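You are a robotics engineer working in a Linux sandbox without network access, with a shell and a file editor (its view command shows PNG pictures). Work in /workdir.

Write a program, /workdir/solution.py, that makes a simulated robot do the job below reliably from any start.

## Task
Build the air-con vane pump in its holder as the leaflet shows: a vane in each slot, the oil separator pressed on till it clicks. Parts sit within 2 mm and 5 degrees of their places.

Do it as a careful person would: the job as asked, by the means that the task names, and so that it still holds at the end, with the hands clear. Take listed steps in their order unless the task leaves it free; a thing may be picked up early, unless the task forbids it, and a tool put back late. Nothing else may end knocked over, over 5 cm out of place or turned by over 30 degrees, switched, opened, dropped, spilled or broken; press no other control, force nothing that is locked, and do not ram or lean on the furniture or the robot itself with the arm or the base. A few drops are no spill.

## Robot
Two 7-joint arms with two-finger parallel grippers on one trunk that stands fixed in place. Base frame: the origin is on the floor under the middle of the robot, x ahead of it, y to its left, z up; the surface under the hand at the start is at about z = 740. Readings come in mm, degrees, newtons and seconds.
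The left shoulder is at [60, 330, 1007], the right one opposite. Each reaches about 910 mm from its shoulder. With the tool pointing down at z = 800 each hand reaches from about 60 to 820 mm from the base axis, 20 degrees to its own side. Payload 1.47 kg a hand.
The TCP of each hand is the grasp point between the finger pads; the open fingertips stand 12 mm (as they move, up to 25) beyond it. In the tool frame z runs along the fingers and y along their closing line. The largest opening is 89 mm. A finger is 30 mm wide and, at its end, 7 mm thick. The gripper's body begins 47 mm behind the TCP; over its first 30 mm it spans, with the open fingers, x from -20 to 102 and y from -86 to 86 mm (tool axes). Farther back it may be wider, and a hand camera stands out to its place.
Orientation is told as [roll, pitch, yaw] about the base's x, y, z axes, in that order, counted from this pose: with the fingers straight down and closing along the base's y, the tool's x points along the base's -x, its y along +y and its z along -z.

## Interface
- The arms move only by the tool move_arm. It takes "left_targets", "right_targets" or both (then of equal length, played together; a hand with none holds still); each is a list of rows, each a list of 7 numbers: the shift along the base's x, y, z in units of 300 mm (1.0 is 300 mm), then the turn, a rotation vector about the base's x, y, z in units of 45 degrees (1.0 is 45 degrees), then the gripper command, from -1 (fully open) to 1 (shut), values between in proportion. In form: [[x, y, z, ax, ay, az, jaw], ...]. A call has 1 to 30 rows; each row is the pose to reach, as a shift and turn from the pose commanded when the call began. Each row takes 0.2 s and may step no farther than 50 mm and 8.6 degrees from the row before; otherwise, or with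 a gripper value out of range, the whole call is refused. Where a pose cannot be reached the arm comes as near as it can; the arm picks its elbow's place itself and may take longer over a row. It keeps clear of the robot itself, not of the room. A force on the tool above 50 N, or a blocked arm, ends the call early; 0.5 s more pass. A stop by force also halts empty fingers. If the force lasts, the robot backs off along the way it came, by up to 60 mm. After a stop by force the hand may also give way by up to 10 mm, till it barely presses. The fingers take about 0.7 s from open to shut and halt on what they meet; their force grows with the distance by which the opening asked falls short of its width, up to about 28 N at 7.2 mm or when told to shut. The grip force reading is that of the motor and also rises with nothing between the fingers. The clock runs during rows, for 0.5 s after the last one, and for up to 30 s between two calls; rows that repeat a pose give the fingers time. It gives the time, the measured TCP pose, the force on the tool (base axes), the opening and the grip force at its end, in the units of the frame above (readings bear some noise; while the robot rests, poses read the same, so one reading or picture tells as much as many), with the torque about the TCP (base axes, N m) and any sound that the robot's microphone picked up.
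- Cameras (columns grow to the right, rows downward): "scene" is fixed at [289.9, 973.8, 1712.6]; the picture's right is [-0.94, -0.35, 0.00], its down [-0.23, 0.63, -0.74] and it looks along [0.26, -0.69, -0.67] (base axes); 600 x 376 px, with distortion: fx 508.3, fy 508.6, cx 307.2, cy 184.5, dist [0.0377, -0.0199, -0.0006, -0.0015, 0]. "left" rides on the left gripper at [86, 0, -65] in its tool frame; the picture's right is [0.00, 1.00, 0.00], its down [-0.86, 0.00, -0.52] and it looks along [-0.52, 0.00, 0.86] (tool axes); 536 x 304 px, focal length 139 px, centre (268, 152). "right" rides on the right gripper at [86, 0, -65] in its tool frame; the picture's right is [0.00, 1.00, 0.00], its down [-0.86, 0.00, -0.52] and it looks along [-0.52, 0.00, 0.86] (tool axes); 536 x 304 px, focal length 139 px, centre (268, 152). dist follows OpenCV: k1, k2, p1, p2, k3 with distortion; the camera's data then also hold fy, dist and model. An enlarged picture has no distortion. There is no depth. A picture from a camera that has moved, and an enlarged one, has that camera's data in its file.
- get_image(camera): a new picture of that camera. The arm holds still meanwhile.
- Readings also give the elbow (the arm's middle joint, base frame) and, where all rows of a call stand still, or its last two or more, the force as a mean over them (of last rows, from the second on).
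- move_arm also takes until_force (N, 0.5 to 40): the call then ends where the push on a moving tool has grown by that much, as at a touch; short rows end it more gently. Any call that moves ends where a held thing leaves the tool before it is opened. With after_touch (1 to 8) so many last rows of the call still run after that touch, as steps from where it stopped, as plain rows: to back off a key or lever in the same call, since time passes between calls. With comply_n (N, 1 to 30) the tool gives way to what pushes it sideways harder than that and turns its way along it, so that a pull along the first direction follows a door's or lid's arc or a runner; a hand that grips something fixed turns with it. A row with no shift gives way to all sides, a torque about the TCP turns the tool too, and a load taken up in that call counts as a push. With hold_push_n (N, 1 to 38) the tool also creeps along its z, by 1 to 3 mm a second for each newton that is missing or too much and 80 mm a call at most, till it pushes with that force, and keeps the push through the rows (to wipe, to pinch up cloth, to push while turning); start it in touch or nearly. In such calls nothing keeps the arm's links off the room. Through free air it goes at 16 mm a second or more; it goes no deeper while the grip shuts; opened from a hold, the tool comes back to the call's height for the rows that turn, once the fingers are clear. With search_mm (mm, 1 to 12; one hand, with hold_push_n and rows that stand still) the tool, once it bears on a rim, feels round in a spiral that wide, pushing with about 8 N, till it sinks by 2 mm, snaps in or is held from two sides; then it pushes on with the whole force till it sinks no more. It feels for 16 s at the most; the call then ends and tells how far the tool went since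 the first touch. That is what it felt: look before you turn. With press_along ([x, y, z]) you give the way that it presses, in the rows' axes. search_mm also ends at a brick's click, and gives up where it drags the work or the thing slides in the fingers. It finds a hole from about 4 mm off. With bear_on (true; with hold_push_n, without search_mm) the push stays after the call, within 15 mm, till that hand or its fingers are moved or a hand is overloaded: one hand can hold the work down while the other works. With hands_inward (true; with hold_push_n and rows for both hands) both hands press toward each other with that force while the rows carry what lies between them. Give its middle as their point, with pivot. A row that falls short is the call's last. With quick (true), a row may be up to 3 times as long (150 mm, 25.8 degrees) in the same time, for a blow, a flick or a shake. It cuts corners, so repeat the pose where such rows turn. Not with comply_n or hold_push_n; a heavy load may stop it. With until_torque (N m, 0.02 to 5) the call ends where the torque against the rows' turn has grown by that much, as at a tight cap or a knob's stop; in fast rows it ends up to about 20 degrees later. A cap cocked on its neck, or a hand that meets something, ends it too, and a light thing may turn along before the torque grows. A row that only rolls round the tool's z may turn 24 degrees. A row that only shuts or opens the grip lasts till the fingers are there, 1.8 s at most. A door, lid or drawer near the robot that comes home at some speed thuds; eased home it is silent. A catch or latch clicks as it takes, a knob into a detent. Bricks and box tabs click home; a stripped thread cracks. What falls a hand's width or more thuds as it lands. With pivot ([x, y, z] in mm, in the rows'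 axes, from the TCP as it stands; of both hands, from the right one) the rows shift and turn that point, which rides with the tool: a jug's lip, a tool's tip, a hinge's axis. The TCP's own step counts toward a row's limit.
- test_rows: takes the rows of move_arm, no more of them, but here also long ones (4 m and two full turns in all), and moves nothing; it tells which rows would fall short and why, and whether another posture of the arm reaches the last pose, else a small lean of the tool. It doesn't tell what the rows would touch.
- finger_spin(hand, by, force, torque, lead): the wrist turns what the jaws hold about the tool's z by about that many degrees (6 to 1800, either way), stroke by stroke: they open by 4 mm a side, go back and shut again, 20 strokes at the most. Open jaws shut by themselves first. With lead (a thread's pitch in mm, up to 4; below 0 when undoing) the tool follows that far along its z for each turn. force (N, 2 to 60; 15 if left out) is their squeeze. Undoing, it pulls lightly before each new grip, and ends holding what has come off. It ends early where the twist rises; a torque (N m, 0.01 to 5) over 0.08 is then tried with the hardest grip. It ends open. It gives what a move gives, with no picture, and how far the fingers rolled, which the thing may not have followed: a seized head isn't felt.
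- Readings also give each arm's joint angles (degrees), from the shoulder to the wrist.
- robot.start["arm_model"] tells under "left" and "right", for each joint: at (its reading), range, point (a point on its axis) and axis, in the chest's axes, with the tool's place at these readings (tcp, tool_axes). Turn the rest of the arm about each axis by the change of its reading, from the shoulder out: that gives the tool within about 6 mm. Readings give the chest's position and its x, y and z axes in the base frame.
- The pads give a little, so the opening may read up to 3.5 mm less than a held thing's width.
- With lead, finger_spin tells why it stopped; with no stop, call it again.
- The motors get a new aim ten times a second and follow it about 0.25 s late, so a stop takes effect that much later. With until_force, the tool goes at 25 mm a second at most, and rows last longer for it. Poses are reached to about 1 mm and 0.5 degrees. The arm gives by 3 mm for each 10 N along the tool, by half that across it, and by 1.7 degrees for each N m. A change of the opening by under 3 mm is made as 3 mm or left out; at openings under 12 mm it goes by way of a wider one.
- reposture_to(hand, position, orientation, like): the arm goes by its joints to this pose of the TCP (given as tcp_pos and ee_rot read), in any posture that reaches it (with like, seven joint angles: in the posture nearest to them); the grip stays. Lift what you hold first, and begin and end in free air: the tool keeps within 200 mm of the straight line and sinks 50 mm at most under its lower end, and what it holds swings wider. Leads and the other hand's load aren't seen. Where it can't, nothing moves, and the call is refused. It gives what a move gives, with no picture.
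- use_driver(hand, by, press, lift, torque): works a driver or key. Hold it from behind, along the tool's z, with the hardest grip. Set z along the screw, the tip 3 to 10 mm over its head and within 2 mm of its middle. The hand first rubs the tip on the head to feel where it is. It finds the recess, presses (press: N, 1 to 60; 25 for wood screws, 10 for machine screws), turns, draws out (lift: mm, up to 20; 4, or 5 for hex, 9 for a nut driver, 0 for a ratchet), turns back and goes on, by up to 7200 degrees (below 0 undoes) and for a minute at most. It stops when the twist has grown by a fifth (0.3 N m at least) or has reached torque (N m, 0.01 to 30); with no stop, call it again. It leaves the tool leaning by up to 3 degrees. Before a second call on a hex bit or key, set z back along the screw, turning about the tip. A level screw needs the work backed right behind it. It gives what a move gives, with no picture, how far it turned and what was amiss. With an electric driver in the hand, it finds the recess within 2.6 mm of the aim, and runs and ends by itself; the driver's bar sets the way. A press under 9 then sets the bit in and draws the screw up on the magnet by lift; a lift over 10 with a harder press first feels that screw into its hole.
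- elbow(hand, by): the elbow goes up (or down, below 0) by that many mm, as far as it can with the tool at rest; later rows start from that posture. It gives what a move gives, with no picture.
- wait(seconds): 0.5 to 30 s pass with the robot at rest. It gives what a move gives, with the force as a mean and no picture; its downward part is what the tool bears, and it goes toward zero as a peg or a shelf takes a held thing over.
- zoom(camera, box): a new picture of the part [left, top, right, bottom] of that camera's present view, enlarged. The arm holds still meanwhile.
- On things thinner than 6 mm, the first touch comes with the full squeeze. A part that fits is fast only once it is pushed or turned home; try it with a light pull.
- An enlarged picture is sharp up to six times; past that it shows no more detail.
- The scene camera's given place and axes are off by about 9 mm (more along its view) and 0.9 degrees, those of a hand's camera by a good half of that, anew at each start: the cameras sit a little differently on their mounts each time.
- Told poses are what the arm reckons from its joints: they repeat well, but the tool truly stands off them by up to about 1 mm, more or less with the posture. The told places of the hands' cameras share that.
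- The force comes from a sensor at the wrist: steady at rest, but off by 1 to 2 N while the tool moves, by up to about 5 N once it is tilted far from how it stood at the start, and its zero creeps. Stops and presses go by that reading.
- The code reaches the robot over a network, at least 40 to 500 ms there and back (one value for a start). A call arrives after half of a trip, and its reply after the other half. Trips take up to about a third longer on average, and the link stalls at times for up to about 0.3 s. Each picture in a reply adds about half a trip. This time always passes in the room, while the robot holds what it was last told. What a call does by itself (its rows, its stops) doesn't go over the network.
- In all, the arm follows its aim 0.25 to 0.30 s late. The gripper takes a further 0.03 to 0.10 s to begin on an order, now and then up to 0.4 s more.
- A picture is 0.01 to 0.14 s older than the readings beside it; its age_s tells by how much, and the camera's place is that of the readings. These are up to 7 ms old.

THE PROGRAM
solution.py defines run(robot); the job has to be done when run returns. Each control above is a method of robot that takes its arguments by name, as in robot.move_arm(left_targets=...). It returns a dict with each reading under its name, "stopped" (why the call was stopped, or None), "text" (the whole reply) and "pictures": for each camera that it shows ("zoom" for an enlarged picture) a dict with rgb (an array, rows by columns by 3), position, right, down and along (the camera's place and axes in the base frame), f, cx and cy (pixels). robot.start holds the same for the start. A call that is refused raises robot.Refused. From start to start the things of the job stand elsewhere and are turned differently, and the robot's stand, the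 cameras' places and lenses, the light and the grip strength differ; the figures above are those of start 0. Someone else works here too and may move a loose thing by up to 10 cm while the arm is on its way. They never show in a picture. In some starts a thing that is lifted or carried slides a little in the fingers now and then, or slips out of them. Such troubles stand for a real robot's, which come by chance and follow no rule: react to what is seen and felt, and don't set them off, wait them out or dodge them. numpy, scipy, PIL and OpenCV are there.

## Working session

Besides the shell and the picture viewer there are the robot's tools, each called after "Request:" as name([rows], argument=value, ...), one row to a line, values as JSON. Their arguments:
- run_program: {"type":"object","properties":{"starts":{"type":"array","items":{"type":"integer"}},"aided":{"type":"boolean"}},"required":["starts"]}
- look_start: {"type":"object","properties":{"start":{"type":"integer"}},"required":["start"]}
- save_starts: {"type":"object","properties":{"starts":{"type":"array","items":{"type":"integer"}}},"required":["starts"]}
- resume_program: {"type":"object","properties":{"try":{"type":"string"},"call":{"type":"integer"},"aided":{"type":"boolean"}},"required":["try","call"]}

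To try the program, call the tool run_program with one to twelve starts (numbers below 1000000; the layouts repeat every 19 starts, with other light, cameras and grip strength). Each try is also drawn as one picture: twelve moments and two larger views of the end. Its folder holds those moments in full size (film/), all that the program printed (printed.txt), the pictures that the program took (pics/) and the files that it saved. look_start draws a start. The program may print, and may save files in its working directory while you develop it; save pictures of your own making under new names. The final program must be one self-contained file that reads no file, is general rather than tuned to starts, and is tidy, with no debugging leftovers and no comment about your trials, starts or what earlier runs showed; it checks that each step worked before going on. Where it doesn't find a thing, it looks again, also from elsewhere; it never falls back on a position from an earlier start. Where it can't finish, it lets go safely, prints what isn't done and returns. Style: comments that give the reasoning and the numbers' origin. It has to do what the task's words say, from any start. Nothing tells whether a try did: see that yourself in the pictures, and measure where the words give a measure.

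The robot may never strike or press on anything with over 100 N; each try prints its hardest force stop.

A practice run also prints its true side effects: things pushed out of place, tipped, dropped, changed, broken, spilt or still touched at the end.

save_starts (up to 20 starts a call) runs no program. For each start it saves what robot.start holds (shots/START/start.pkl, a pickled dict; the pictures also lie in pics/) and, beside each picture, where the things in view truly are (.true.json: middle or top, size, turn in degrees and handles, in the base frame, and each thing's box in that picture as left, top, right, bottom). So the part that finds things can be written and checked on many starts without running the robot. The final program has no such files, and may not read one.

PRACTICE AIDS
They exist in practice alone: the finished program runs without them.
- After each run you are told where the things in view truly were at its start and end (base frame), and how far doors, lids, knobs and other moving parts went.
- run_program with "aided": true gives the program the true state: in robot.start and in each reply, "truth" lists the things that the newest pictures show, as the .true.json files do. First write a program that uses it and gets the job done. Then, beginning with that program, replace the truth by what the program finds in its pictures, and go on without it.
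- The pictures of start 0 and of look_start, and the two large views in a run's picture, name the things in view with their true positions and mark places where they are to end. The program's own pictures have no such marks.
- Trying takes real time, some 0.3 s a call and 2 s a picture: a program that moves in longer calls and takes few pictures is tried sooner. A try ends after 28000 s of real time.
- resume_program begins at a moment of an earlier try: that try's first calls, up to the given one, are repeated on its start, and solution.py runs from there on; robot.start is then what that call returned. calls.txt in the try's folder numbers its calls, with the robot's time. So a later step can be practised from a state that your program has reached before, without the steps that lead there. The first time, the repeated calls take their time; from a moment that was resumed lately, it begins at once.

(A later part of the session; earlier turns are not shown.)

```bash
cd /workdir && cat src/c_arm.py src/d_find.py
```

```text
# ------------------------------------------------------------------------------------------------
# One arm
# ------------------------------------------------------------------------------------------------

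FINGERS_DOWN = np.diag([-1.0, 1.0, -1.0])
# From the arm model: the links' lengths, the angle by which the forearm's axis droops under the
# line from elbow to wrist, and the wrist's place behind the TCP and beside the tool's axis.
UPPER_ARM, FOREARM, DROOP, WRIST_BACK, WRIST_ASIDE = 297.7, 351.2, 12.7, 247.0, 76.0
# The wrist's turn is counted from where the camera faces the elbow. The joint ends at 5 and 355
# degrees; near there, and with a straight wrist, the arm would swing its elbow far out.
TURN_RANGE, LEAST_BEND = (16.0, 344.0), 12.0
# The elbow's housing stands out this far from the joint's middle.
ELBOW_RADIUS = 90.0
# A hand keeps this far from where the other one waits: each camera stands out by 115 mm.
HANDS_APART = 240.0


def tool_axes(yaw, lean=(0, 0, 0)):
    return rot(lean) @ rot([0, 0, yaw]) @ FINGERS_DOWN


def lean_and_yaw(tool):
    lean = swing(-UP, tool[:3, 2])
    return lean, bearing(-(rot(-lean) @ tool[:3, 0]))


class Arm:
    def __init__(self, robot, side):
        self.robot, self.side, self.sign = robot, side, 1 if side == "left" else -1
        self.shoulder = np.array([60.0, 330.0 * self.sign, 1007.0])
        self.model = robot.start["arm_model"][side]
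        self.mount, self.cast = NOMINAL_MOUNT, np.zeros(2, np.float32)
        self.held, self.grasp, self.width = None, None, 0.0
        self.home, self.keep_out, self.parked, self.heard_click = None, None, False, False
        self.read(robot.start)
        self.aim, self.jaw = self.tool, 1 - 2 * min(self.gap / WIDEST, 1)

    def read(self, reply):
        def value(name):
            return np.array(reply[f"{self.side}_{name}"], float)

        angles = Rotation.from_euler("xyz", value("ee_rot"), degrees=True).as_matrix()
        self.tool = pose(value("tcp_pos"), angles @ FINGERS_DOWN)
        self.force, self.torque = value("force"), value("wrist_torque")
        self.gap, self.joints = float(value("finger_gap")), value("joint angles")
        self.stopped = reply["stopped"]
        self.heard_click |= bool(re.search("heard.*(snap|click)", reply["text"]))
        if self.held:
            self.held.pose = self.tool @ self.grasp

    def rest(self, seconds=0.5):
        self.read(self.robot.wait(seconds=seconds))

    # What the arm can reach

    def posture(self, tool):
        """With the elbow at its highest: how much farther the arm reaches, the wrist's turn and its bend."""
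        axes, back = tool[:3, :3], tool[:3, 3] - WRIST_BACK * tool[:3, 2] - self.shoulder
        forearm = back @ axes
        for _ in range(3):
            span = back - WRIST_ASIDE * (axes[:, :2] @ forearm[:2]) / max(length(forearm[:2]), 1e-6)
            far, level = length(span), length(span[:2])
            at_wrist = np.arccos(min((far ** 2 + FOREARM ** 2 - UPPER_ARM ** 2) / (2 * far * FOREARM), 1))
            pitch = np.arctan2(span[2], level) - at_wrist - np.radians(DROOP)
            forearm = np.array([*(span[:2] * np.cos(pitch) / level), np.sin(pitch)]) @ axes
        return UPPER_ARM + FOREARM - far, self.sign * bearing(-forearm) % 360, np.degrees(np.arccos(forearm[2]))

    def wrist_turn(self, tool):
        return self.posture(tool)[1]

    def strain(self, tool):
        """What this pose costs: nothing in the middle of the joints' ranges, endless beyond them."""
        spare, turn, bend = self.posture(tool)
        apart = min(length((tool[:3, 3] - back * tool[:3, 2] - self.keep_out)[:2]) for back in (0, WRIST_BACK))
        margin = min(spare - 8, turn - TURN_RANGE[0], TURN_RANGE[1] - turn, bend - LEAST_BEND, apart - HANDS_APART)
        if margin < 0:
            return np.inf
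        # A part seldom sits in the fingers just as planned, so the last 4 mm or degrees are dear.
        return (0.6 * max(30 - spare, 0) + 0.02 * max(150 - spare, 0) + 0.3 * max(abs(turn - 180) - 135, 0)
                + 0.8 * max(32 - bend, 0) + 5 * max(4 - margin, 0))

    def reaches(self, tool):
        return self.strain(tool) < 14

    # Moving

    def send(self, changes, **options):
        """One call of move_arm; each change is a shift and a rotation vector."""
        rows = [[*(change[:3] / 300), *(change[3:] / 45), self.jaw] for change in changes]
        self.read(self.robot.move_arm(**{f"{self.side}_targets": np.array(rows).tolist()}, **options))

    def play(self, frames, **options):
        """Goes through these tool poses; tells whether it came to the last."""
        for first in range(0, len(frames), 30):
            part = frames[first:first + 30]
            self.send([difference(frame, self.aim) for frame in part], **options)
            self.aim = part[-1]
            miss = difference(self.aim, self.tool)
            if self.stopped or length(miss[:3]) > 3 + 0.8 * length(self.force) or length(miss[3:]) > 3:
                self.aim = self.tool
                return False
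        return True

    def straight(self, goal, step=25.0, **options):
        change = difference(goal, self.aim)
        count = int(max(length(change[:3]) / step, length(change[3:]) / 6)) + 1
        return self.play([nudged(self.aim, change * (k + 1) / count) for k in range(count)], **options)

    def settle(self, goal, within=0.3):
        """Takes out what the joints' friction leaves of a move's error."""
        for _ in range(3):
            miss = difference(goal, self.tool)
            if length(miss[:3]) < within and length(miss[3:]) < 0.35:
                break
            self.aim = self.tool
            self.straight(goal)
        self.aim = goal

    def feel(self, height, force):
        """Goes straight down to that height, or till the push has grown by that force."""
        line = self.aim
        arrived = self.straight(raised(line, height - line[2, 3]), step=4, until_force=force)
        if not arrived:
            self.aim = raised(line, self.tool[2, 3] - line[2, 3])
        return arrived

    def press(self, line, done):
        """Presses down along the line through this pose, harder and harder till done() says so.

        Under a push the arm sags by about 0.9 mm for each newton, slides outward by 0.24 mm and
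        leans by 0.065 degrees. That is allowed for, and the rest is taken out between the steps.
        The tool yields to sideways forces, as the board would slide at about 20 N."""
        outward = heading(bearing(line[:3, 3] - self.shoulder))
        drift = np.r_[0.24 * outward, 0.065 * np.cross(outward, UP)]
        total, last, result = np.zeros(6), 0, False
        for force in (5, 9, 13, 17, 21, 25, 29, 33, 36, 38, 38):
            miss = difference(line, self.tool) + np.r_[0.4 * self.force, 0, 0, 0]
            step = 0.6 * miss * [1, 1, 0, 1, 1, 1] - (force - last) * drift
            self.send([step * share for share in (0.3, 0.6, 0.8, 1, 1, 1)], hold_push_n=force, press_along=[0, 0, -1])
            total, last = total + step, force
            note("press", force, difference(self.tool, line), self.force, self.stopped)
            result = done()
            if result or self.stopped:
                break
        if self.stopped:
            total, last = np.zeros(6), 0
        relief = np.r_[0.9 * last * UP, 0, 0, 0] - total
        self.send([relief * k / 5 for k in range(1, 6)] + [relief + np.r_[12 * UP, 0, 0, 0]])
        self.aim = self.tool
        return result

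    def sweep(self, start, goal):
        """Poses from start to goal that go round the gap in the last joint's range."""
        (lean_0, yaw_0), (lean_1, yaw_1) = lean_and_yaw(start), lean_and_yaw(goal)
        about = self.sign * (self.wrist_turn(goal) - 180 - self.joints[6])
        turn = about + wrapped(yaw_1 - yaw_0 - about)
        shift = goal[:3, 3] - start[:3, 3]
        # A row may go 50 mm and 8.6 degrees; the first and last two are shorter, to spare the grip.
        count = int(max(length(shift) / 42, (abs(turn) + length(lean_1 - lean_0)) / 8.2)) + 1
        paces = np.array([0.35, 0.7] + [1.0] * max(count - 2, 0) + [0.7, 0.35])
        return [pose(start[:3, 3] + shift * share, tool_axes(yaw_0 + turn * share, lean_0 + (lean_1 - lean_0) * share))
                for share in np.cumsum(paces) / paces.sum()]

    # The elbow

    def chain(self, joints):
        """By the arm model: a point on each joint's axis, the axes, and the tool's pose."""
        frame, points, axes = pose(self.robot.start["chest position"]), [], []
        for point, axis, angle in zip(self.model["point"], self.model["axis"], joints - self.model["at"]):
            points.append(apply(frame, point))
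            axes.append(frame[:3, :3] @ axis)
            turn = rot(angle * np.array(axis))
            frame = frame @ pose(point - turn @ point, turn)
        return np.array(points), np.array(axes), frame @ pose(self.model["tcp"], np.transpose(self.model["tool_axes"]))

    def foresee(self, joints, frames, partition):
        """The arm follows tool poses with the least motion of its joints, so its elbow drifts. Gives
        what that would cost from this posture on, and the elbow's least room to the partition."""
        low, high = np.array(self.model["range"]).T
        elbows, spare = [], []
        for frame in frames:
            for _ in range(2):
                points, axes, tool = self.chain(joints)
                rates = np.c_[np.radians(np.cross(axes, tool[:3, 3] - points)), axes].T
                joints = joints + np.clip(np.linalg.pinv(rates) @ difference(frame, tool), -20, 20)
            elbows.append(points[3])
            spare.append(np.minimum(joints - low, high - joints).min())
        room = partition.distance(np.array(elbows)).min() - ELBOW_RADIUS
        # All grasps are planned for an elbow in the upright plane through shoulder and wrist.
        aside = abs((points[3] - points[0]) @ heading(bearing(points[5] - points[0]) + 90))
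        # With the upper arm upright, the first and third joints can wind up against each other.
        wound = max(abs(joints[2]) - 50, 0)
        return aside + 2 * wound + 3 * max(60 - room, 0) + 8 * max(10 - min(spare), 0), room

    def elbow_swing(self, way):
        """The postures that the arm passes, 9 degrees apart, as its elbow swings with the tool at rest."""
        joints, step = self.joints, way * np.eye(7)[2]
        low, high = np.array(self.model["range"]).T
        postures = []
        while len(postures) < 64 and (joints > low + 2).all() and (joints < high - 2).all():
            postures.append(joints)
            points, axes, _ = self.chain(joints)
            # Seven joints and six ways to move the tool leave one blend that doesn't move it.
            blend = np.linalg.svd(np.c_[axes, np.cross(points, axes) / 500].T)[2][-1]
            step = 3 * blend * np.sign(blend @ step)
            joints = joints + step
        return postures[3::3]

    def ready_elbow(self, frames, partition):
        """Swings the elbow to where it is best placed for going through these poses, if that gains
        enough. It goes in stages of 27 degrees, so that the tool strays by no more than 5 mm."""
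        cost, stages = self.foresee(self.joints, frames, partition)[0], []
        least = cost - 40
        for way in (1, -1) if cost > 60 else ():
            postures = self.elbow_swing(way)
            for k, joints in enumerate(postures):
                cost = self.foresee(joints, frames, partition)[0] + k
                if cost < least:
                    least, stages = cost, postures[k % 3:k + 1:3]
        place = self.aim[:3, 3].tolist()
        angles = Rotation.from_matrix(self.aim[:3, :3] @ FINGERS_DOWN).as_euler("xyz", degrees=True).tolist()
        for joints in stages:
            try:
                self.read(self.robot.reposture_to(hand=self.side, position=place, orientation=angles, like=joints.tolist()))
            except self.robot.Refused:
                break
            self.aim = self.tool

    def cross(self, frames, partition):
        """Goes through these poses, of which the first is the present one. Where the elbow would
        come near the partition on the way, it stops halfway and swings it in once more; where it
        would still run into it, the arm stays."""
        self.ready_elbow(frames, partition)
        present, room = (self.foresee(self.joints, way, partition)[1] for way in (frames[:1], frames))
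        if room < 25 and len(frames) > 4:
            half = len(frames) // 2
            return self.cross(frames[:half + 1], partition) and self.cross(frames[half:], partition)
        return room > min(present, 0) - 10 and self.play(frames)

    # The fingers

    def open_to(self, gap):
        jaw = 1 - 2 * gap / WIDEST
        if jaw != self.jaw:
            self.jaw = jaw
            self.play([self.aim])

    def check_grip(self):
        if self.held and self.gap < self.width - 2.5:
            part, self.held = self.held, None
            raise Lost(f"the {part.name} has slipped out of the fingers")

    # Looking

    def look(self, points=None, margin=0.0, box=None):
        """An enlarged picture of these points and `margin` mm around them, or of a box of pixels."""
        self.rest()
        if box is None:
            seen = apply(inverse(self.tool @ self.mount), points)
            depth = np.maximum(seen[:, 2:], 20)
            pixels, around = PICTURE / 2 + FOCAL * seen[:, :2] / depth, FOCAL * margin / depth
            low, high = (pixels - around).min(axis=0), (pixels + around).max(axis=0)
            # Enlarged pictures gain detail up to six times.
            half = PICTURE / 2 * np.clip(((high - low) / PICTURE).max(), 1 / 6, 0.9)
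            middle = np.clip((low + high) / 2, half, PICTURE - half)
            box = [*(middle - half), *(middle + half)]
        reply = self.robot.zoom(camera=self.side, box=[float(edge) for edge in box])
        return View(reply["pictures"]["zoom"], self)


# ------------------------------------------------------------------------------------------------
# Recognising loose parts
# ------------------------------------------------------------------------------------------------

# The turns from upright in which each part can lie at rest. The separator can also lie on its
# nipple and shoulder.
RESTING = {PIN: [(90, 0, 0), (0, 0, 0)], CYLINDER: [(0, 0, 0)], ROTOR: [(0, 0, 0), (90, 0, 0)],
           VANE: [(90, 0, 0), (0, 90, 0), (0, 0, 0)], PLATE: [(0, 0, 0)],
           SEPARATOR: [(0, 0, 0), (90, 0, 0), (148, 0, 0)]}
SMALL = (PIN, VANE)
# A small part that lies loose mirrors the ground, so that its outline agrees by this much less.
DULL_OUTLINE = 0.14


def tilt_of(frame):
    return angle_between(frame[:3, 2], UP)


def patches(mask, least):
    """The mask's connected patches of at least so many pixels, largest first."""
    labels, count = ndimage.label(cv2.morphologyEx(mask.astype(np.uint8), cv2.MORPH_OPEN, np.ones((2, 2))))
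    sizes = np.bincount(labels.ravel(), minlength=count + 1)[1:]
    return [labels == 1 + index for index in np.argsort(-sizes) if sizes[index] >= least]


def board_outline(views, height):
    """Middle, sorted side lengths and heading of the short side of the red board, or None."""
    points = []
    for view in views:
        for patch in patches(view.colours() == RED, 300)[:3]:
            points.append(view.on_level(np.argwhere(patch)[:, ::-1], height)[:, :2])
    if not points:
        return None
    points = np.vstack(points)
    points = points[np.linalg.norm(points - np.median(points, axis=0), axis=1) < 480]
    if not len(points):
        return None
    middle, sides, angle = cv2.minAreaRect(points.astype(np.float32))
    return np.r_[middle, height], np.sort(sides), wrapped(angle + 90 * (sides[0] > sides[1]), 180)


def laid_down(shape, axes, point, height):
    """Pose of a shape with these axes whose middle is over the point and which rests at that height."""
    place = point - axes @ shape.middle
    return pose([place[0], place[1], height - (shape.points @ axes[2]).min()], axes)


def resting_poses(things, shape, view, pixel):
    """The ways in which the shape could lie where the view shows something at this pixel."""
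    eye = view.camera()[:3, 3]
    behind = first_hits(things, eye, unit(view.on_level(pixel, 0) - eye))
    spot = view.on_level(pixel, behind[2] + (4 if shape in SMALL else 20))
    radius = 0.9 * shape.middle[2] if shape in SMALL else shape.solids[0].radius
    ring = np.array([heading(angle) for angle in range(0, 360, 15)])
    grounds = first_hits(things, spot + max(radius, 16) * ring + 20 * UP, -UP)[:, 2]
    levels = {round(level) for level in np.percentile(grounds, (15, 50, 85), method="nearest")}
    if shape in SMALL:
        # These can also come to rest on top of a holder.
        levels.add(round(first_hits(things, spot + 6 * ring + 20 * UP, -UP)[:, 2].max()))
    options = []
    for turn in RESTING[shape]:
        yaws = range(0, 180 if shape in SMALL else 360, 15) if any(turn) or shape is VANE else [0]
        options += [(rot([0, 0, yaw]) @ rot(turn), level) for yaw in yaws for level in levels]
    # A part may also lean on a step, which then lies between one and two radii from its low side.
    if shape in SMALL:
        for way, step, low in zip(ring, grounds - np.roll(grounds, 12), np.roll(grounds, 12)):
            if 3 < step < 1.2 * radius:
                lean = np.degrees(np.arcsin(step / (1.7 * radius)))
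                options.append((rot([0, 0, bearing(way) + 90]) @ rot([90 - lean, 0, 0]), low))
    elif shape is not ROTOR and 3 < np.ptp(grounds):
        step = min(np.ptp(grounds), BOARD_Z - TABLE_Z)
        uphill = unit((np.minimum(grounds, grounds.min() + step) - grounds.min()) @ ring)
        options.append((rot(np.degrees(np.arcsin(step / (1.35 * radius))) * np.cross(uphill, UP)), grounds.min()))
    # The top of a pin or vane that stands on the pump shows against the board beyond it.
    if shape in SMALL:
        sight = np.array([view.on_level(pixel, behind[2] + height) for height in range(30, 170, 8)])
        under = first_hits(things, sight, -UP)[:, 2]
        for level in {round(level) for level in under[sight[:, 2] - under < 2 * shape.middle[2]]} - levels:
            options += [(rot([0, 0, yaw]), level) for yaw in (range(0, 180, 15) if shape is VANE else [0])]
    frames = []
    for axes, level in options:
        frame = laid_down(shape, axes, spot, level)
        # Mostly the top faces stand out: the bright sides mirror the board.
        seen_at = (apply(frame, shape.middle)[2] + apply(frame, shape.points)[:, 2].max()) / 2
        frames.append(laid_down(shape, axes, view.on_level(pixel, seen_at), level))
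    return frames


def landed(shape, frame, eye, things):
    """The frame, slid along the line of sight to where the shape first touches something."""
    ray = unit(apply(frame, shape.middle) - eye)
    thing = Thing("", shape, shifted(frame, -70 * ray))
    for _ in range(12):
        room = clearance(thing, things)
        if room < 0.5:
            break
        thing.pose = shifted(thing.pose, (room + 0.5) * ray)
    return thing.pose


def leaning_poses(things, ground, shape, view, pixel):
    """Against the pump, a holder or the leaflet, a part can lean in any way. Gives the ways that
    suit the view best."""
    eye, frames = view.camera()[:3, 3], []
    point = first_hits(things + ground, eye, unit(view.on_level(pixel, 0) - eye))
    for tilt in range(0, 91 if shape in SMALL else 181 if shape in (ROTOR, SEPARATOR) else 61, 15):
        ways = np.linspace(0, 360, int(22 * np.sin(np.radians(tilt))) + 1, endpoint=False)
        for way, roll in itertools.product(ways, range(0, 180, 30) if shape is VANE else [0]):
            axes = rot([0, 0, way]) @ rot([tilt, 0, 0]) @ rot([0, 0, roll])
            frames.append(landed(shape, pose(point - axes @ shape.middle, axes), eye, things + ground))
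    found = scan([view], shape, frames, shape.size, things, step=3.0)[:60 if shape is VANE else 20]
    return [landed(shape, frame, eye, things + ground) for _, frame in found]


def right_way_round(views, frame, others):
    """The rotor's body fits either way round. Its shaft is 22 mm longer at the lower end."""
    def long_end(way):
        shares = []
        for view in views:
            edges = visible_edges(view, Thing("", ROTOR, way), others)
            shares.append(confirmed(view, way, edges[edges[:, 2] < 20], 5))
        return np.mean(shares)

    flipped = frame @ pose([0, 0, 40 + 76], rot([180, 0, 0]))
    note("ends", long_end(frame), long_end(flipped))
    return flipped if long_end(flipped) > long_end(frame) + 0.15 else frame


def fit_loose(views, part, others, ground):
    """Fits a part that lies free, from its rough pose."""
    shape = part.shape
    part.pose = best_turn(views, shape, part.pose, others)
    part.pose = refine(views, [part], [4, 4, 2, 5, 5, 5], others, reaches=(10, 7, 5, 3, 2))[0]
    if shape in SMALL and len(views) > 1:
        # One end may have sunk into a slot or hole; the other one shows how far.
        slid = [part.pose @ pose(distance * UP) for distance in np.arange(-9, 9.1, 1.5)]
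        part.pose = scan(views, shape, slid, 0, others, step=1.0)[0][1]
        part.pose = refine(views, [part], [2, 2, 2, 3, 3, 3], others)[0]
    if shape is ROTOR and tilt_of(part.pose) > 45:
        part.pose = right_way_round(views, part.pose, others)
    # One picture tells height and tilt poorly. But nothing leans by only a few degrees on a flat
    # top, and the part has to bear on what is under it.
    upward = part.pose[2, :3]
    flats = [UP, unit(upward * [1, 1, 0])] if shape is not VANE else [*np.eye(3), *-np.eye(3)]
    flat = max(flats, key=lambda candidate: candidate @ upward)
    is_flat = angle_between(flat, upward) < (7 if shape in SMALL else 3.5)
    if is_flat:
        part.pose = nudged(part.pose, np.r_[0, 0, 0, swing(part.pose[:3, :3] @ flat, UP)], shape.middle)
    points, guessed = part.points()[::3], is_flat or len(views) == 1
    afloat = (points[:, 2] - first_hits(others + ground, points + 2 * UP, -UP)[:, 2]).min()
    if abs(afloat) < 5 and guessed:
        ray = part.middle() - views[0].camera()[:3, 3]
        part.pose = shifted(part.pose, -afloat * ray / ray[2])
    part.pose = best_turn(views, shape, part.pose, others)
    part.pose = refine(views, [part], [2, 2, 0.3, 0, 0, 3] if is_flat else [2, 2, 0.7 if guessed else 2, 2, 2, 2], others)[0]


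def own_edges(view, part, others):
    """Samples of the part's edges: pixel, normal, length in the picture, and how clearly each shows.
    Rims and slots look much like a pin or a vane, so an edge doesn't count within 5 pixels of one
    that a known thing has."""
    edges, to_camera = visible_edges(view, part, others), inverse(view.camera())
    pixels, normals = edge_normals(view, to_camera @ part.pose, edges)
    shown = view.edge_strength(pixels, normals)
    for thing in others:
        known, across = edge_normals(view, to_camera @ thing.pose, visible_edges(view, thing, others, most=2000))
        between = pixels[:, None] - known
        shown *= ~((np.abs((between * across).sum(axis=2)) < 5) & (np.linalg.norm(between, axis=2) < 9)
                   & (np.abs(normals @ across.T) > 0.9)).any(axis=1)
    lengths = np.linalg.norm(view.project(apply(part.pose, edges[:, :3] + edges[:, 3:])) - pixels, axis=1)
    return pixels, normals, lengths, shown


def evidence(view, part, others):
    """Over 0.5 where the view shows the loose part. Half of a vane's outline should be its own.
    A pin mirrors what it lies on, so its outline is less sharp than the gleam along its back: it
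    needs less agreement, but both of its flanks."""
    share = agreement([view], part, others)
    if part.shape not in SMALL or not share:
        return share
    pixels, normals, lengths, shown = own_edges(view, part, others)
    if part.shape is VANE:
        return share * min(shown @ lengths / (0.55 * lengths.sum()), 1)
    foot, top = view.project(apply(part.pose, [0 * UP, 2 * PIN.middle]))
    aside = unit(top - foot)[::-1] * [1, -1]
    lengths *= np.abs(normals @ aside) > 0.7
    left = (pixels - foot) @ aside > 0
    flanks = [shown[side] @ lengths[side] / max(lengths[side].sum(), 0.25 * lengths.sum(), 1) for side in (left, ~left)]
    return share + DULL_OUTLINE if min(flanks) > 0.57 else 0.0


def likeness(view, part, others, leaflet):
    """The evidence of the part's edges, lessened as far as the colours disagree with its outline.
    A view in which it would be hidden speaks neither for it nor wholly against it."""
    shape, hand = part.shape, gripper(view.tool, view.gap)
    # Each posture of the arm has an error of its own, of up to 1 mm.
    part = Thing("", shape, refine([view], [part], [0.3, 0.3, 0.3, 0, 0, 0], others, reaches=(3, 2))[0])
    whole = view.outline([part])
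    covered = whole & ~view.outline([*others, hand], above=part.middle()[2])
    if covered.sum() < 0.4 * whole.sum() + 1:
        return 0.25
    own, grey = view.colours() == (BRASS if shape is SEPARATOR else GREY), view.rgb.mean(axis=2)
    if shape is VANE:
        own &= grey < np.median(grey)
    around = ndimage.binary_dilation(covered, iterations=12) & ~ndimage.binary_dilation(covered, iterations=3)
    around &= ~view.outline([*others, hand, leaflet])
    spill = (own & around).sum() / max(around.sum(), 1)
    # The sides of a standing pin or vane mirror the board; only their small tops keep their colour.
    enough = 0.1 if shape in SMALL else 0.35
    return evidence(view, part, others) * min(own[covered].mean() / enough, 1) * (1 - spill)


def recognise(views, point, part, others, room, leaning=False):
    """How well the part fits what the views show at this point, and its pose there."""
    shape, view, pixel = part.shape, views[0], views[0].project(point)
    leaflet, *ground = room
    # A pin gives way to a large part, and may stand in its bore.
    firm = [thing for thing in others if shape in SMALL or thing.shape is not PIN]
    if leaning:
        frames, span = leaning_poses(firm, ground, shape, view, pixel), 8
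    else:
        frames, span = resting_poses(others + ground, shape, view, pixel), 0.4 * shape.size + 6
    if shape in SMALL and part.pose is not None:
        frames.append(part.pose)
    best = 0.0, None
    trials = (Thing("", shape, frame) for _, frame in scan(views, shape, frames, span, others, step=2.0))
    # A part neither floats nor reaches into another thing.
    for thing in itertools.islice((trial for trial in trials if -6 < clearance(trial, firm + ground) < 8), 5):
        fit_loose(views, thing, others, ground)
        # A large part may lean on the leaflet. Its printed lines and black sides can feign a small one.
        feigned = shape in SMALL and apply(inverse(leaflet.pose), thing.points())[:, 0].max() > LEAFLET_FOOT - 7
        if clearance(thing, firm) > -2.5 and clearance(thing, [leaflet]) > -10 and not feigned:
            merit = np.mean([likeness(view, thing, others, leaflet) for view in views])
            best = max(best, (merit, thing.pose), key=lambda entry: entry[0])
    return best
```

```bash
cd /workdir && cat src/e_plan.py
```

```text
# ------------------------------------------------------------------------------------------------
# Choosing a hand and a grasp
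# ------------------------------------------------------------------------------------------------

# Width between the pads, and the stretch of the part's height that stays free in its place: the
# top of a pin or vane, the cylinder's wall (it is wider than the jaws), the rotor's stub, the
# plate's hub and the separator's body.
GRIPS = {PIN: (6, 37, 53), CYLINDER: (22, 13, 36), ROTOR: (14, 79, 93), VANE: (4, 24, 35.5),
         PLATE: (32, 13.7, 26), SEPARATOR: (40, 4, 25)}
# A part that lies on its side or head is taken across, and passed to the other hand: the width,
# the stretch that is so wide, and places along it that leave one of the GRIPS free.
SIDE_GRIPS = {PIN: [(6, 1, 53, (14, 40, 4, 50))], VANE: [(15, 1, 34.5, (3, 32.5, -4, 39.5))],
              ROTOR: [(50, 40, 76, (57,)), (14, 1, 40, (22, 14))], SEPARATOR: [(40, 0, 25, (12,))]}
PAD_HALF_WIDTH, PAD_LENGTH = 15.0, 36.0
HOVER = 55.0


class Plan:
    """A hand, its pose in the part's frame and the width that it holds. If the part can go to its
    place like that: its goal there, and how far above the goal it is let go."""

    def __init__(self, arm, grasp, width, goal=None, early=0):
        self.arm, self.grasp, self.width, self.goal, self.early = arm, grasp, width, goal, early


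def opening(width):
    """The opening with which the fingers pass a part of that width."""
    return min(width + (14 if width < 25 else 18), WIDEST)


def way_out(tool):
    """The steepest way up that runs along the pads."""
    return unit(UP - tool[2, 1] * tool[:3, 1])


def skimming(tool):
    """The shift back along the tool's axis that lifts the fingertips by 8 mm."""
    return 8 * tool[:3, 2] / tool[2, 2]


def holds(shape):
    """Ways to lay the pads on the part, cheapest first: (cost, tilt, place of the fingertips).
    The tool may tilt about the closing line, which lengthens the arm's reach."""
    _, low, high = GRIPS[shape]
    across = np.linspace(-7, 7, 8) if shape is VANE else [0.0]
    face = np.array([(x, z) for x in across for z in np.linspace(low, high, 16)])
    found = []
    for tilt in (0, 8, 16, 24, 32, 40, 48, 56) if shape is not CYLINDER else (0, 8, 16):
        sine, cosine = np.sin(np.radians(tilt)), np.cos(np.radians(tilt))
        for aside in np.arange(-15, 12.1, 1.5) if shape is not CYLINDER else [0.0]:
            # A tilted tool's lowest edge is less sure of its height.
            tip = np.array([aside, low + PAD_HALF_WIDTH * sine + 0.04 * tilt * (shape is ROTOR)])
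            sideways, back = (face - tip) @ [cosine, -sine], (face - tip) @ [sine, cosine]
            inside = np.minimum(PAD_HALF_WIDTH - np.abs(sideways), 4 * np.minimum(back + 0.5, PAD_LENGTH - back))
            contact = np.clip(inside / 5, 0, 1).mean()
            if contact > 0.45:
                cost = tilt + 30 * (1 - contact) + 0.2 * abs(sideways.mean())
                found += [(cost, sign * tilt, sign * tip[0], tip[1]) for sign in ((1, -1) if tilt else (1,))]
    return sorted(found)


def grasps(shape, tilt, aside, height):
    """All round the part: the tool's pose in the part's frame, and the width it will hold."""
    width, axes = GRIPS[shape][0], rot([0, tilt, 0]) @ FINGERS_DOWN
    for angle in range(0, 360, 180 if shape is VANE else 15):
        tips = [np.array([aside, 0, height])]
        if shape is CYLINDER:
            # The inner pad lies in the oval bore as a chord, with both of its edges on the wall.
            radii, along, out = np.array([25.6, 30.3]), heading(angle)[:2], heading(angle + 90)[:2]
            chord = radii ** 2 * out / length(radii * out) * np.sqrt(1 - (PAD_HALF_WIDTH * length(along / radii)) ** 2)
            width = 46 - chord @ out
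            tips = [np.array([side * chord @ along, side * (46 - width / 2), height]) for side in (1, -1)]
        for tip in tips:
            yield spun(angle) @ pose(tip - axes[:, 2] * fingertip(width), axes), width


def side_grasps(part):
    """Ways to take a lying part from above: (cost, tool pose at its deepest, width, points that the
    pads may touch). Last come a pin's or vane's ends, which serve only to lay it down elsewhere."""
    shape, axes = part.shape, part.pose[:3, :3]
    level = across = unit(np.cross(axes[:, 2], UP))
    families = []
    for width, low, high, places in SIDE_GRIPS[shape]:
        if shape is VANE:
            across, width = (axes[:, 0], width) if abs(axes[2, 0]) < abs(axes[2, 1]) else (axes[:, 1], 4)
        line = apply(part.pose, np.outer(np.arange(low, high), UP))
        # The rotor is heavy, so it matters more how far from its middle it is held.
        families += [((0.3 + (shape is ROTOR)) * abs(place - shape.middle[2]), apply(part.pose, place * UP), across, width, line)
                     for place in places]
    if shape in SMALL:
        line = part.middle() + np.outer(np.linspace(-2.5, 2.5, 12), level)
        families += [(70, part.middle() + aside * level, axes[:, 2], 2 * shape.middle[2], line) for aside in (0, 12, -12)]
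    # The tool may tilt about its closing line, and roll round a thick part as far as the ground lets it.
    tilts, rolls = (0, 10, -10, 20, -20, 32, -32), [0] if shape in SMALL else (0, 12, -12, 22, -22, 33, -33, 45, -45)
    for (cost, point, closing, width, line), side, tilt, roll in itertools.product(families, (1, -1), tilts, rolls):
        x = unit(np.cross(side * closing, -UP))
        tool = np.c_[x, side * closing, np.cross(x, side * closing)] @ rot([roll, 0, 0]) @ rot([0, tilt, 0])
        # The other hand comes over the free end, so body and camera should lean away from it.
        free_end = -axes[:, 2] if shape in SMALL and (point - part.middle()) @ axes[:, 2] > 0 else axes[:, 2]
        crowding = max((0.12 * tool[:, 0] - tool[:, 2]) @ free_end, 0)
        # The fingertips pass the middle by 10 mm; at a vane on its edge they stay over the block under it.
        depth = (3 if width == 4 else 10) - fingertip(width)
        yield cost + abs(tilt) + abs(roll) + 160 * crowding, pose(point + depth * tool[:, 2], tool), width, line


class Planner:
    """Plans for one part. Tilt, poor contact, a strained arm, much turning and close neighbours
    all cost. `level` is the height of travel; `failed` lists hands and tool poses that have led nowhere."""

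    def __init__(self, arms, part, things, level, failed):
        self.arms, self.part, self.level, self.failed = arms, part, level, failed
        self.others = [thing for thing in things if thing is not part]
        self.strains, self.rooms = {}, {}

    def strain(self, arm, tool, frame):
        """The cost of reaching this pose and the travel height over it, and the wrist's turn there."""
        key = arm.side, np.round(tool, 2).tobytes()
        if key not in self.strains:
            lowest = min(apply(frame, self.part.shape.points)[:, 2].min(), tool[2, 3] - 30)
            cost = arm.strain(tool)
            if cost < np.inf:
                cost = max(cost, arm.strain(raised(tool, max(self.level - lowest, HOVER))))
                for one, bad in self.failed:
                    if one is arm and length(bad[:3, 3] - tool[:3, 3]) < 60:
                        cost += 8 + 25 * (length(difference(bad, tool)[3:]) < 25)
            self.strains[key] = cost, arm.wrist_turn(tool) if cost < np.inf else 0
        return self.strains[key]

    def room(self, tool, width):
        key = np.round(tool, 2).tobytes()
        if key not in self.rooms:
            self.rooms[key] = min(clearance(gripper(tool, gap), self.others, 10) for gap in (width, opening(width)))
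        return self.rooms[key]

    def put_costs(self, arm, grasp, goals, turn):
        for goal in goals:
            cost, put_turn = self.strain(arm, goal @ grasp, goal)
            if cost < np.inf:
                yield cost + 0.03 * abs(put_turn - turn), goal

    def release(self, grasp, width, goal, margin):
        """(cost, how early to let go). A vane slides the last of its way alone, as the fingers
        can't follow it past the rotor's stub."""
        options = [(np.inf, 0)]
        for early in np.arange(14, 31, 2) if self.part.shape is VANE else [0]:
            room = self.room(raised(goal @ grasp, early), width)
            if room > margin:
                options.append((0.7 * early + 3 * max(4 - room, 0) + 3 * max(early - 24, 0), early))
        return min(options)

    def for_held(self, arm, grasp, width, goals, turn, margin):
        """(cost, plan) that brings a part which is held like this to one of the goals."""
        least, best = np.inf, None
        for cost, goal in sorted(self.put_costs(arm, grasp, goals, turn), key=lambda option: option[0]):
            if cost < least:
                extra, early = self.release(grasp, width, goal, margin)
                if cost + extra < least:
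                    least, best = cost + extra, Plan(arm, grasp, width, goal, early)
        return least, best

    def for_upright(self, goals):
        """The cheapest plan that takes the part straight to one of the goals, or None."""
        part, best, least = self.part, None, np.inf
        for hold_cost, *hold in holds(part.shape):
            if hold_cost > least:
                break
            options = []
            for (grasp, width), arm in itertools.product(list(grasps(part.shape, *hold)), self.arms):
                pick_cost, turn = self.strain(arm, part.pose @ grasp, part.pose)
                if pick_cost < np.inf:
                    pick_cost += hold_cost + 3 * arm.parked + 0.01 * abs(turn - arm.joints[6] - 180)
                    options += [(pick_cost + cost, arm, grasp, width, goal)
                                for cost, goal in self.put_costs(arm, grasp, goals, turn)]
            for cost, arm, grasp, width, goal in sorted(options, key=lambda option: option[0]):
                if cost >= least:
                    break
                room = self.room(part.pose @ grasp, width)
                if room > 1.0:
                    extra, early = self.release(grasp, width, goal, 1.2)
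                    if cost + extra + 2 * (10 - room) < least:
                        best, least = Plan(arm, grasp, width, goal, early), cost + extra + 2 * (10 - room)
        return best

    def for_lying(self):
        """The cheapest plan that lifts a lying part, or None. The fingers go as deep as the ground
        lets them; their pads end 2 mm short of their tips."""
        part, best, least = self.part, None, np.inf
        options = [(cost + self.strain(arm, tool, part.pose)[0] + 0.01 * length(tool[:3, 3] - arm.shoulder), arm, tool, *rest)
                   for cost, tool, *rest in side_grasps(part) for arm in self.arms]
        for cost, arm, tool, width, line in sorted(options, key=lambda option: option[0]):
            if cost >= least:
                break
            for _ in range(4):
                tool = shifted(tool, max(0.4 - self.room(tool, width), 0) * way_out(tool))
            x, _, z = apply(inverse(tool), line).T
            contact = np.sum((np.abs(x) < PAD_HALF_WIDTH - 0.5) & (z < fingertip(width) - 1.4))
            # Fingers that only just pass the middle of a thick part would squeeze it out.
            contact *= part.shape in SMALL or z.min() < fingertip(width) - 5
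            cost += 1.5 * max(14 - contact, 0) + 8 * max(2 - self.room(raised(tool, 3), width + 4), 0)
            if contact > 2 and self.room(tool, width) > 0.2 and cost < least:
                best, least = Plan(arm, inverse(part.pose) @ tool, width), cost
        return best

    def ways_out(self):
        """Level shifts that the lying part is free to make, those that gain the most room first."""
        part, ways = self.part, []
        ground = part.points()[:, 2].min()
        around = [thing for thing in self.others if thing.points()[:, 2].max() > ground + 2]
        tightest = min(clearance(part, around), 0) - 0.5
        for angle in range(0, 360, 20):
            for distance in range(8, 73, 8):
                moved = Thing("", part.shape, shifted(part.pose, distance * heading(angle)))
                room = clearance(moved, around, 20)
                if room < tightest:
                    break
                # The gripper is widest from 70 mm over its tips on.
                above = min([70] + [thing.distance(moved.middle() + 70 * UP) for thing in around])
                falls = first_hits(self.others, moved.middle(), -UP)[2] < ground - 3
                ways.append((0.15 * distance - room - 0.6 * above + 15 * falls, distance * heading(angle)))
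        return [shift for _, shift in sorted(ways, key=lambda way: way[0])]

    def for_dragging(self):
        """(hand, pose with the shut fingertips on the part, shift that brings it into the open), or
        None. The tool may lean; it then touches with one level edge of its tips, best across the part."""
        part, options = self.part, []
        solid = Thing("", Shape(part.shape.solids, edges=[part.shape.plain]), part.pose)
        leans = [(0, 0, 0)] + [sign * size * axis for size in (2, 14, 28, 42) for sign in (1, -1) for axis in np.eye(3)[:2]]
        for share, aside in itertools.product((0, 0.7, -0.7), (0, 5, -5) if part.shape is VANE else [0]):
            top = first_hits([solid], part.middle() + part.pose[:3, :3] @ [aside, 0, share * part.shape.middle[2]] + 40 * UP, -UP)
            for arm, yaw, lean in itertools.product(self.arms, range(0, 360, 20), leans):
                axes = tool_axes(yaw) @ rot(lean)
                edge = -np.sign(np.round(axes[2, :2], 3)) * [PAD_HALF_WIDTH, 7]
                tool = pose(top - axes @ [*edge, fingertip(0)], axes)
                along = abs(axes[:, int(edge[0] != 0)] @ part.pose[:3, 2])
                cost = length(lean) + 8 * edge.any() + 10 * abs(share) + 2 * abs(aside) + 10 * along
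                options.append((cost + self.strain(arm, tool, part.pose)[0], arm, tool))

        def free(tool, shifts, things=self.others):
            return all(clearance(gripper(shifted(tool, shift), 0), things, 5) > 1.5 for shift in shifts)

        ways = self.ways_out()[:12]
        for cost, arm, tool in sorted(options, key=lambda option: option[0]):
            back = skimming(tool)
            if cost < np.inf and free(tool, [0 * UP, back]) and free(tool, [back / 2], [solid]):
                for shift in ways:
                    stages = np.outer([1, 2 / 3, 1 / 3], shift)
                    if (arm.strain(shifted(tool, shift)) < np.inf and free(tool, [shift + 50 * UP, shift + 25 * UP, *stages])
                            and free(tool, stages + back, [solid, *self.others])):
                        return arm, tool, shift
        return None

    def meeting(self, giver, given, taker, grasp, point):
        """(cost, the part's pose) at which two hands point at each other, each from its own side.
        The rotor is heavy enough to pivot between the taker's pads, if it leans that way."""
        apart = angle_between(given[:3, 2], grasp[:3, 2])
        tipping = np.cross(heading(-90 * giver.sign), UP)
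        options = [(np.inf, None)]
        for share in (0.5, 0.35, 0.65, 0.85):
            most = max(share, 1 - share) * apart
            if not 10 < most < 88:
                continue
            wanted = [rot(lean * tipping) @ -UP for lean in (share * apart, (share - 1) * apart)]
            axes = Rotation.align_vectors(wanted, [given[:3, 2], grasp[:3, 2]])[0].as_matrix()
            frame = pose(point - axes @ self.part.shape.middle, axes)
            cost = giver.strain(frame @ given) + max(taker.strain(frame @ raised(grasp, back)) for back in (0, 100))
            options.append((cost + 0.2 * most + 80 * (self.part.shape is ROTOR) * abs((frame @ grasp)[2, 0]), frame))
        return min(options, key=lambda option: option[0])

    def for_passing(self, giver, taker, goals, point):
        """The taker's plan and the part's pose as it changes hands near that point, or None."""
        given, best, least = inverse(giver.grasp), None, np.inf
        giving = [gripper(given, gap) for gap in (giver.width, opening(giver.width))]
        for hold_cost, *hold in holds(self.part.shape):
            if hold_cost > least:
                break
            for grasp, width in grasps(self.part.shape, *hold):
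                cost, frame = self.meeting(giver, given, taker, grasp, point)
                if hold_cost + cost >= least:
                    continue
                room = min(clearance(gripper(raised(grasp, back), gap), giving, 8)
                           for back, gap in ((0, width), (0, opening(width)), (40, WIDEST)))
                if room > 2.5:
                    extra, plan = self.for_held(taker, grasp, width, goals, taker.wrist_turn(frame @ grasp), 1.2)
                    cost += hold_cost + extra + 3 * (8 - room)
                    if cost < least:
                        best, least = (plan, frame), cost
        return best

    def for_straightening(self):
        """(hand, two grasps) that take a seated pin along most of its length, crosswise, or None."""
        options = []
        for arm in self.arms:
            cheapest = [(np.inf, None, 0)] * 24
            for tilt in (0, 8, -8, 16, -16, 24, -24):
                for k, (grasp, width) in enumerate(grasps(PIN, tilt, -0.25 * tilt, 22 + 0.25 * abs(tilt))):
                    cost, turn = self.strain(arm, self.part.pose @ grasp, self.part.pose)
                    if cost + abs(tilt) < cheapest[k][0] and self.room(self.part.pose @ grasp, width) > 3:
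                        cheapest[k] = cost + abs(tilt), grasp, turn
            for k, side in itertools.product(range(24), (6, -6)):
                (cost, first, turn), (next_cost, second, next_turn) = cheapest[k], cheapest[(k + side) % 24]
                turning = abs(turn - arm.joints[6] - 180) + abs(next_turn - turn)
                options.append((cost + next_cost + 10 * arm.parked + 0.03 * turning, arm, (first, second)))
        cost, *best = min(options, key=lambda option: option[0])
        return best if cost < np.inf else None

    def for_pressing(self, top):
        """(hand, pose) in which the shut fingertips lie on this point, or None. Where the tool has
        to tilt, its lowest edge goes 1.5 mm past the point, so that it can't slip off. The nearer
        shoulder presses harder."""
        options = []
        for arm, yaw, tilt in itertools.product(self.arms, range(0, 360, 15), (0, 8, -8, 16, -16)):
            axes = tool_axes(yaw) @ rot([0, tilt, 0])
            tool = pose(top - axes @ [-np.sign(tilt) * (PAD_HALF_WIDTH - 1.5), 0, fingertip(0)], axes)
            cost, turn = self.strain(arm, tool, self.part.pose)
            cost += abs(tilt) + 0.03 * abs(turn - arm.joints[6] - 180) + 3 * arm.parked + 0.2 * length(top - arm.shoulder)
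            options.append((cost, arm, tool))
        for cost, arm, tool in sorted(options, key=lambda option: option[0]):
            if cost < np.inf and clearance(gripper(raised(tool, 3), 0), self.others) > 1.5:
                return arm, tool
        return None
```

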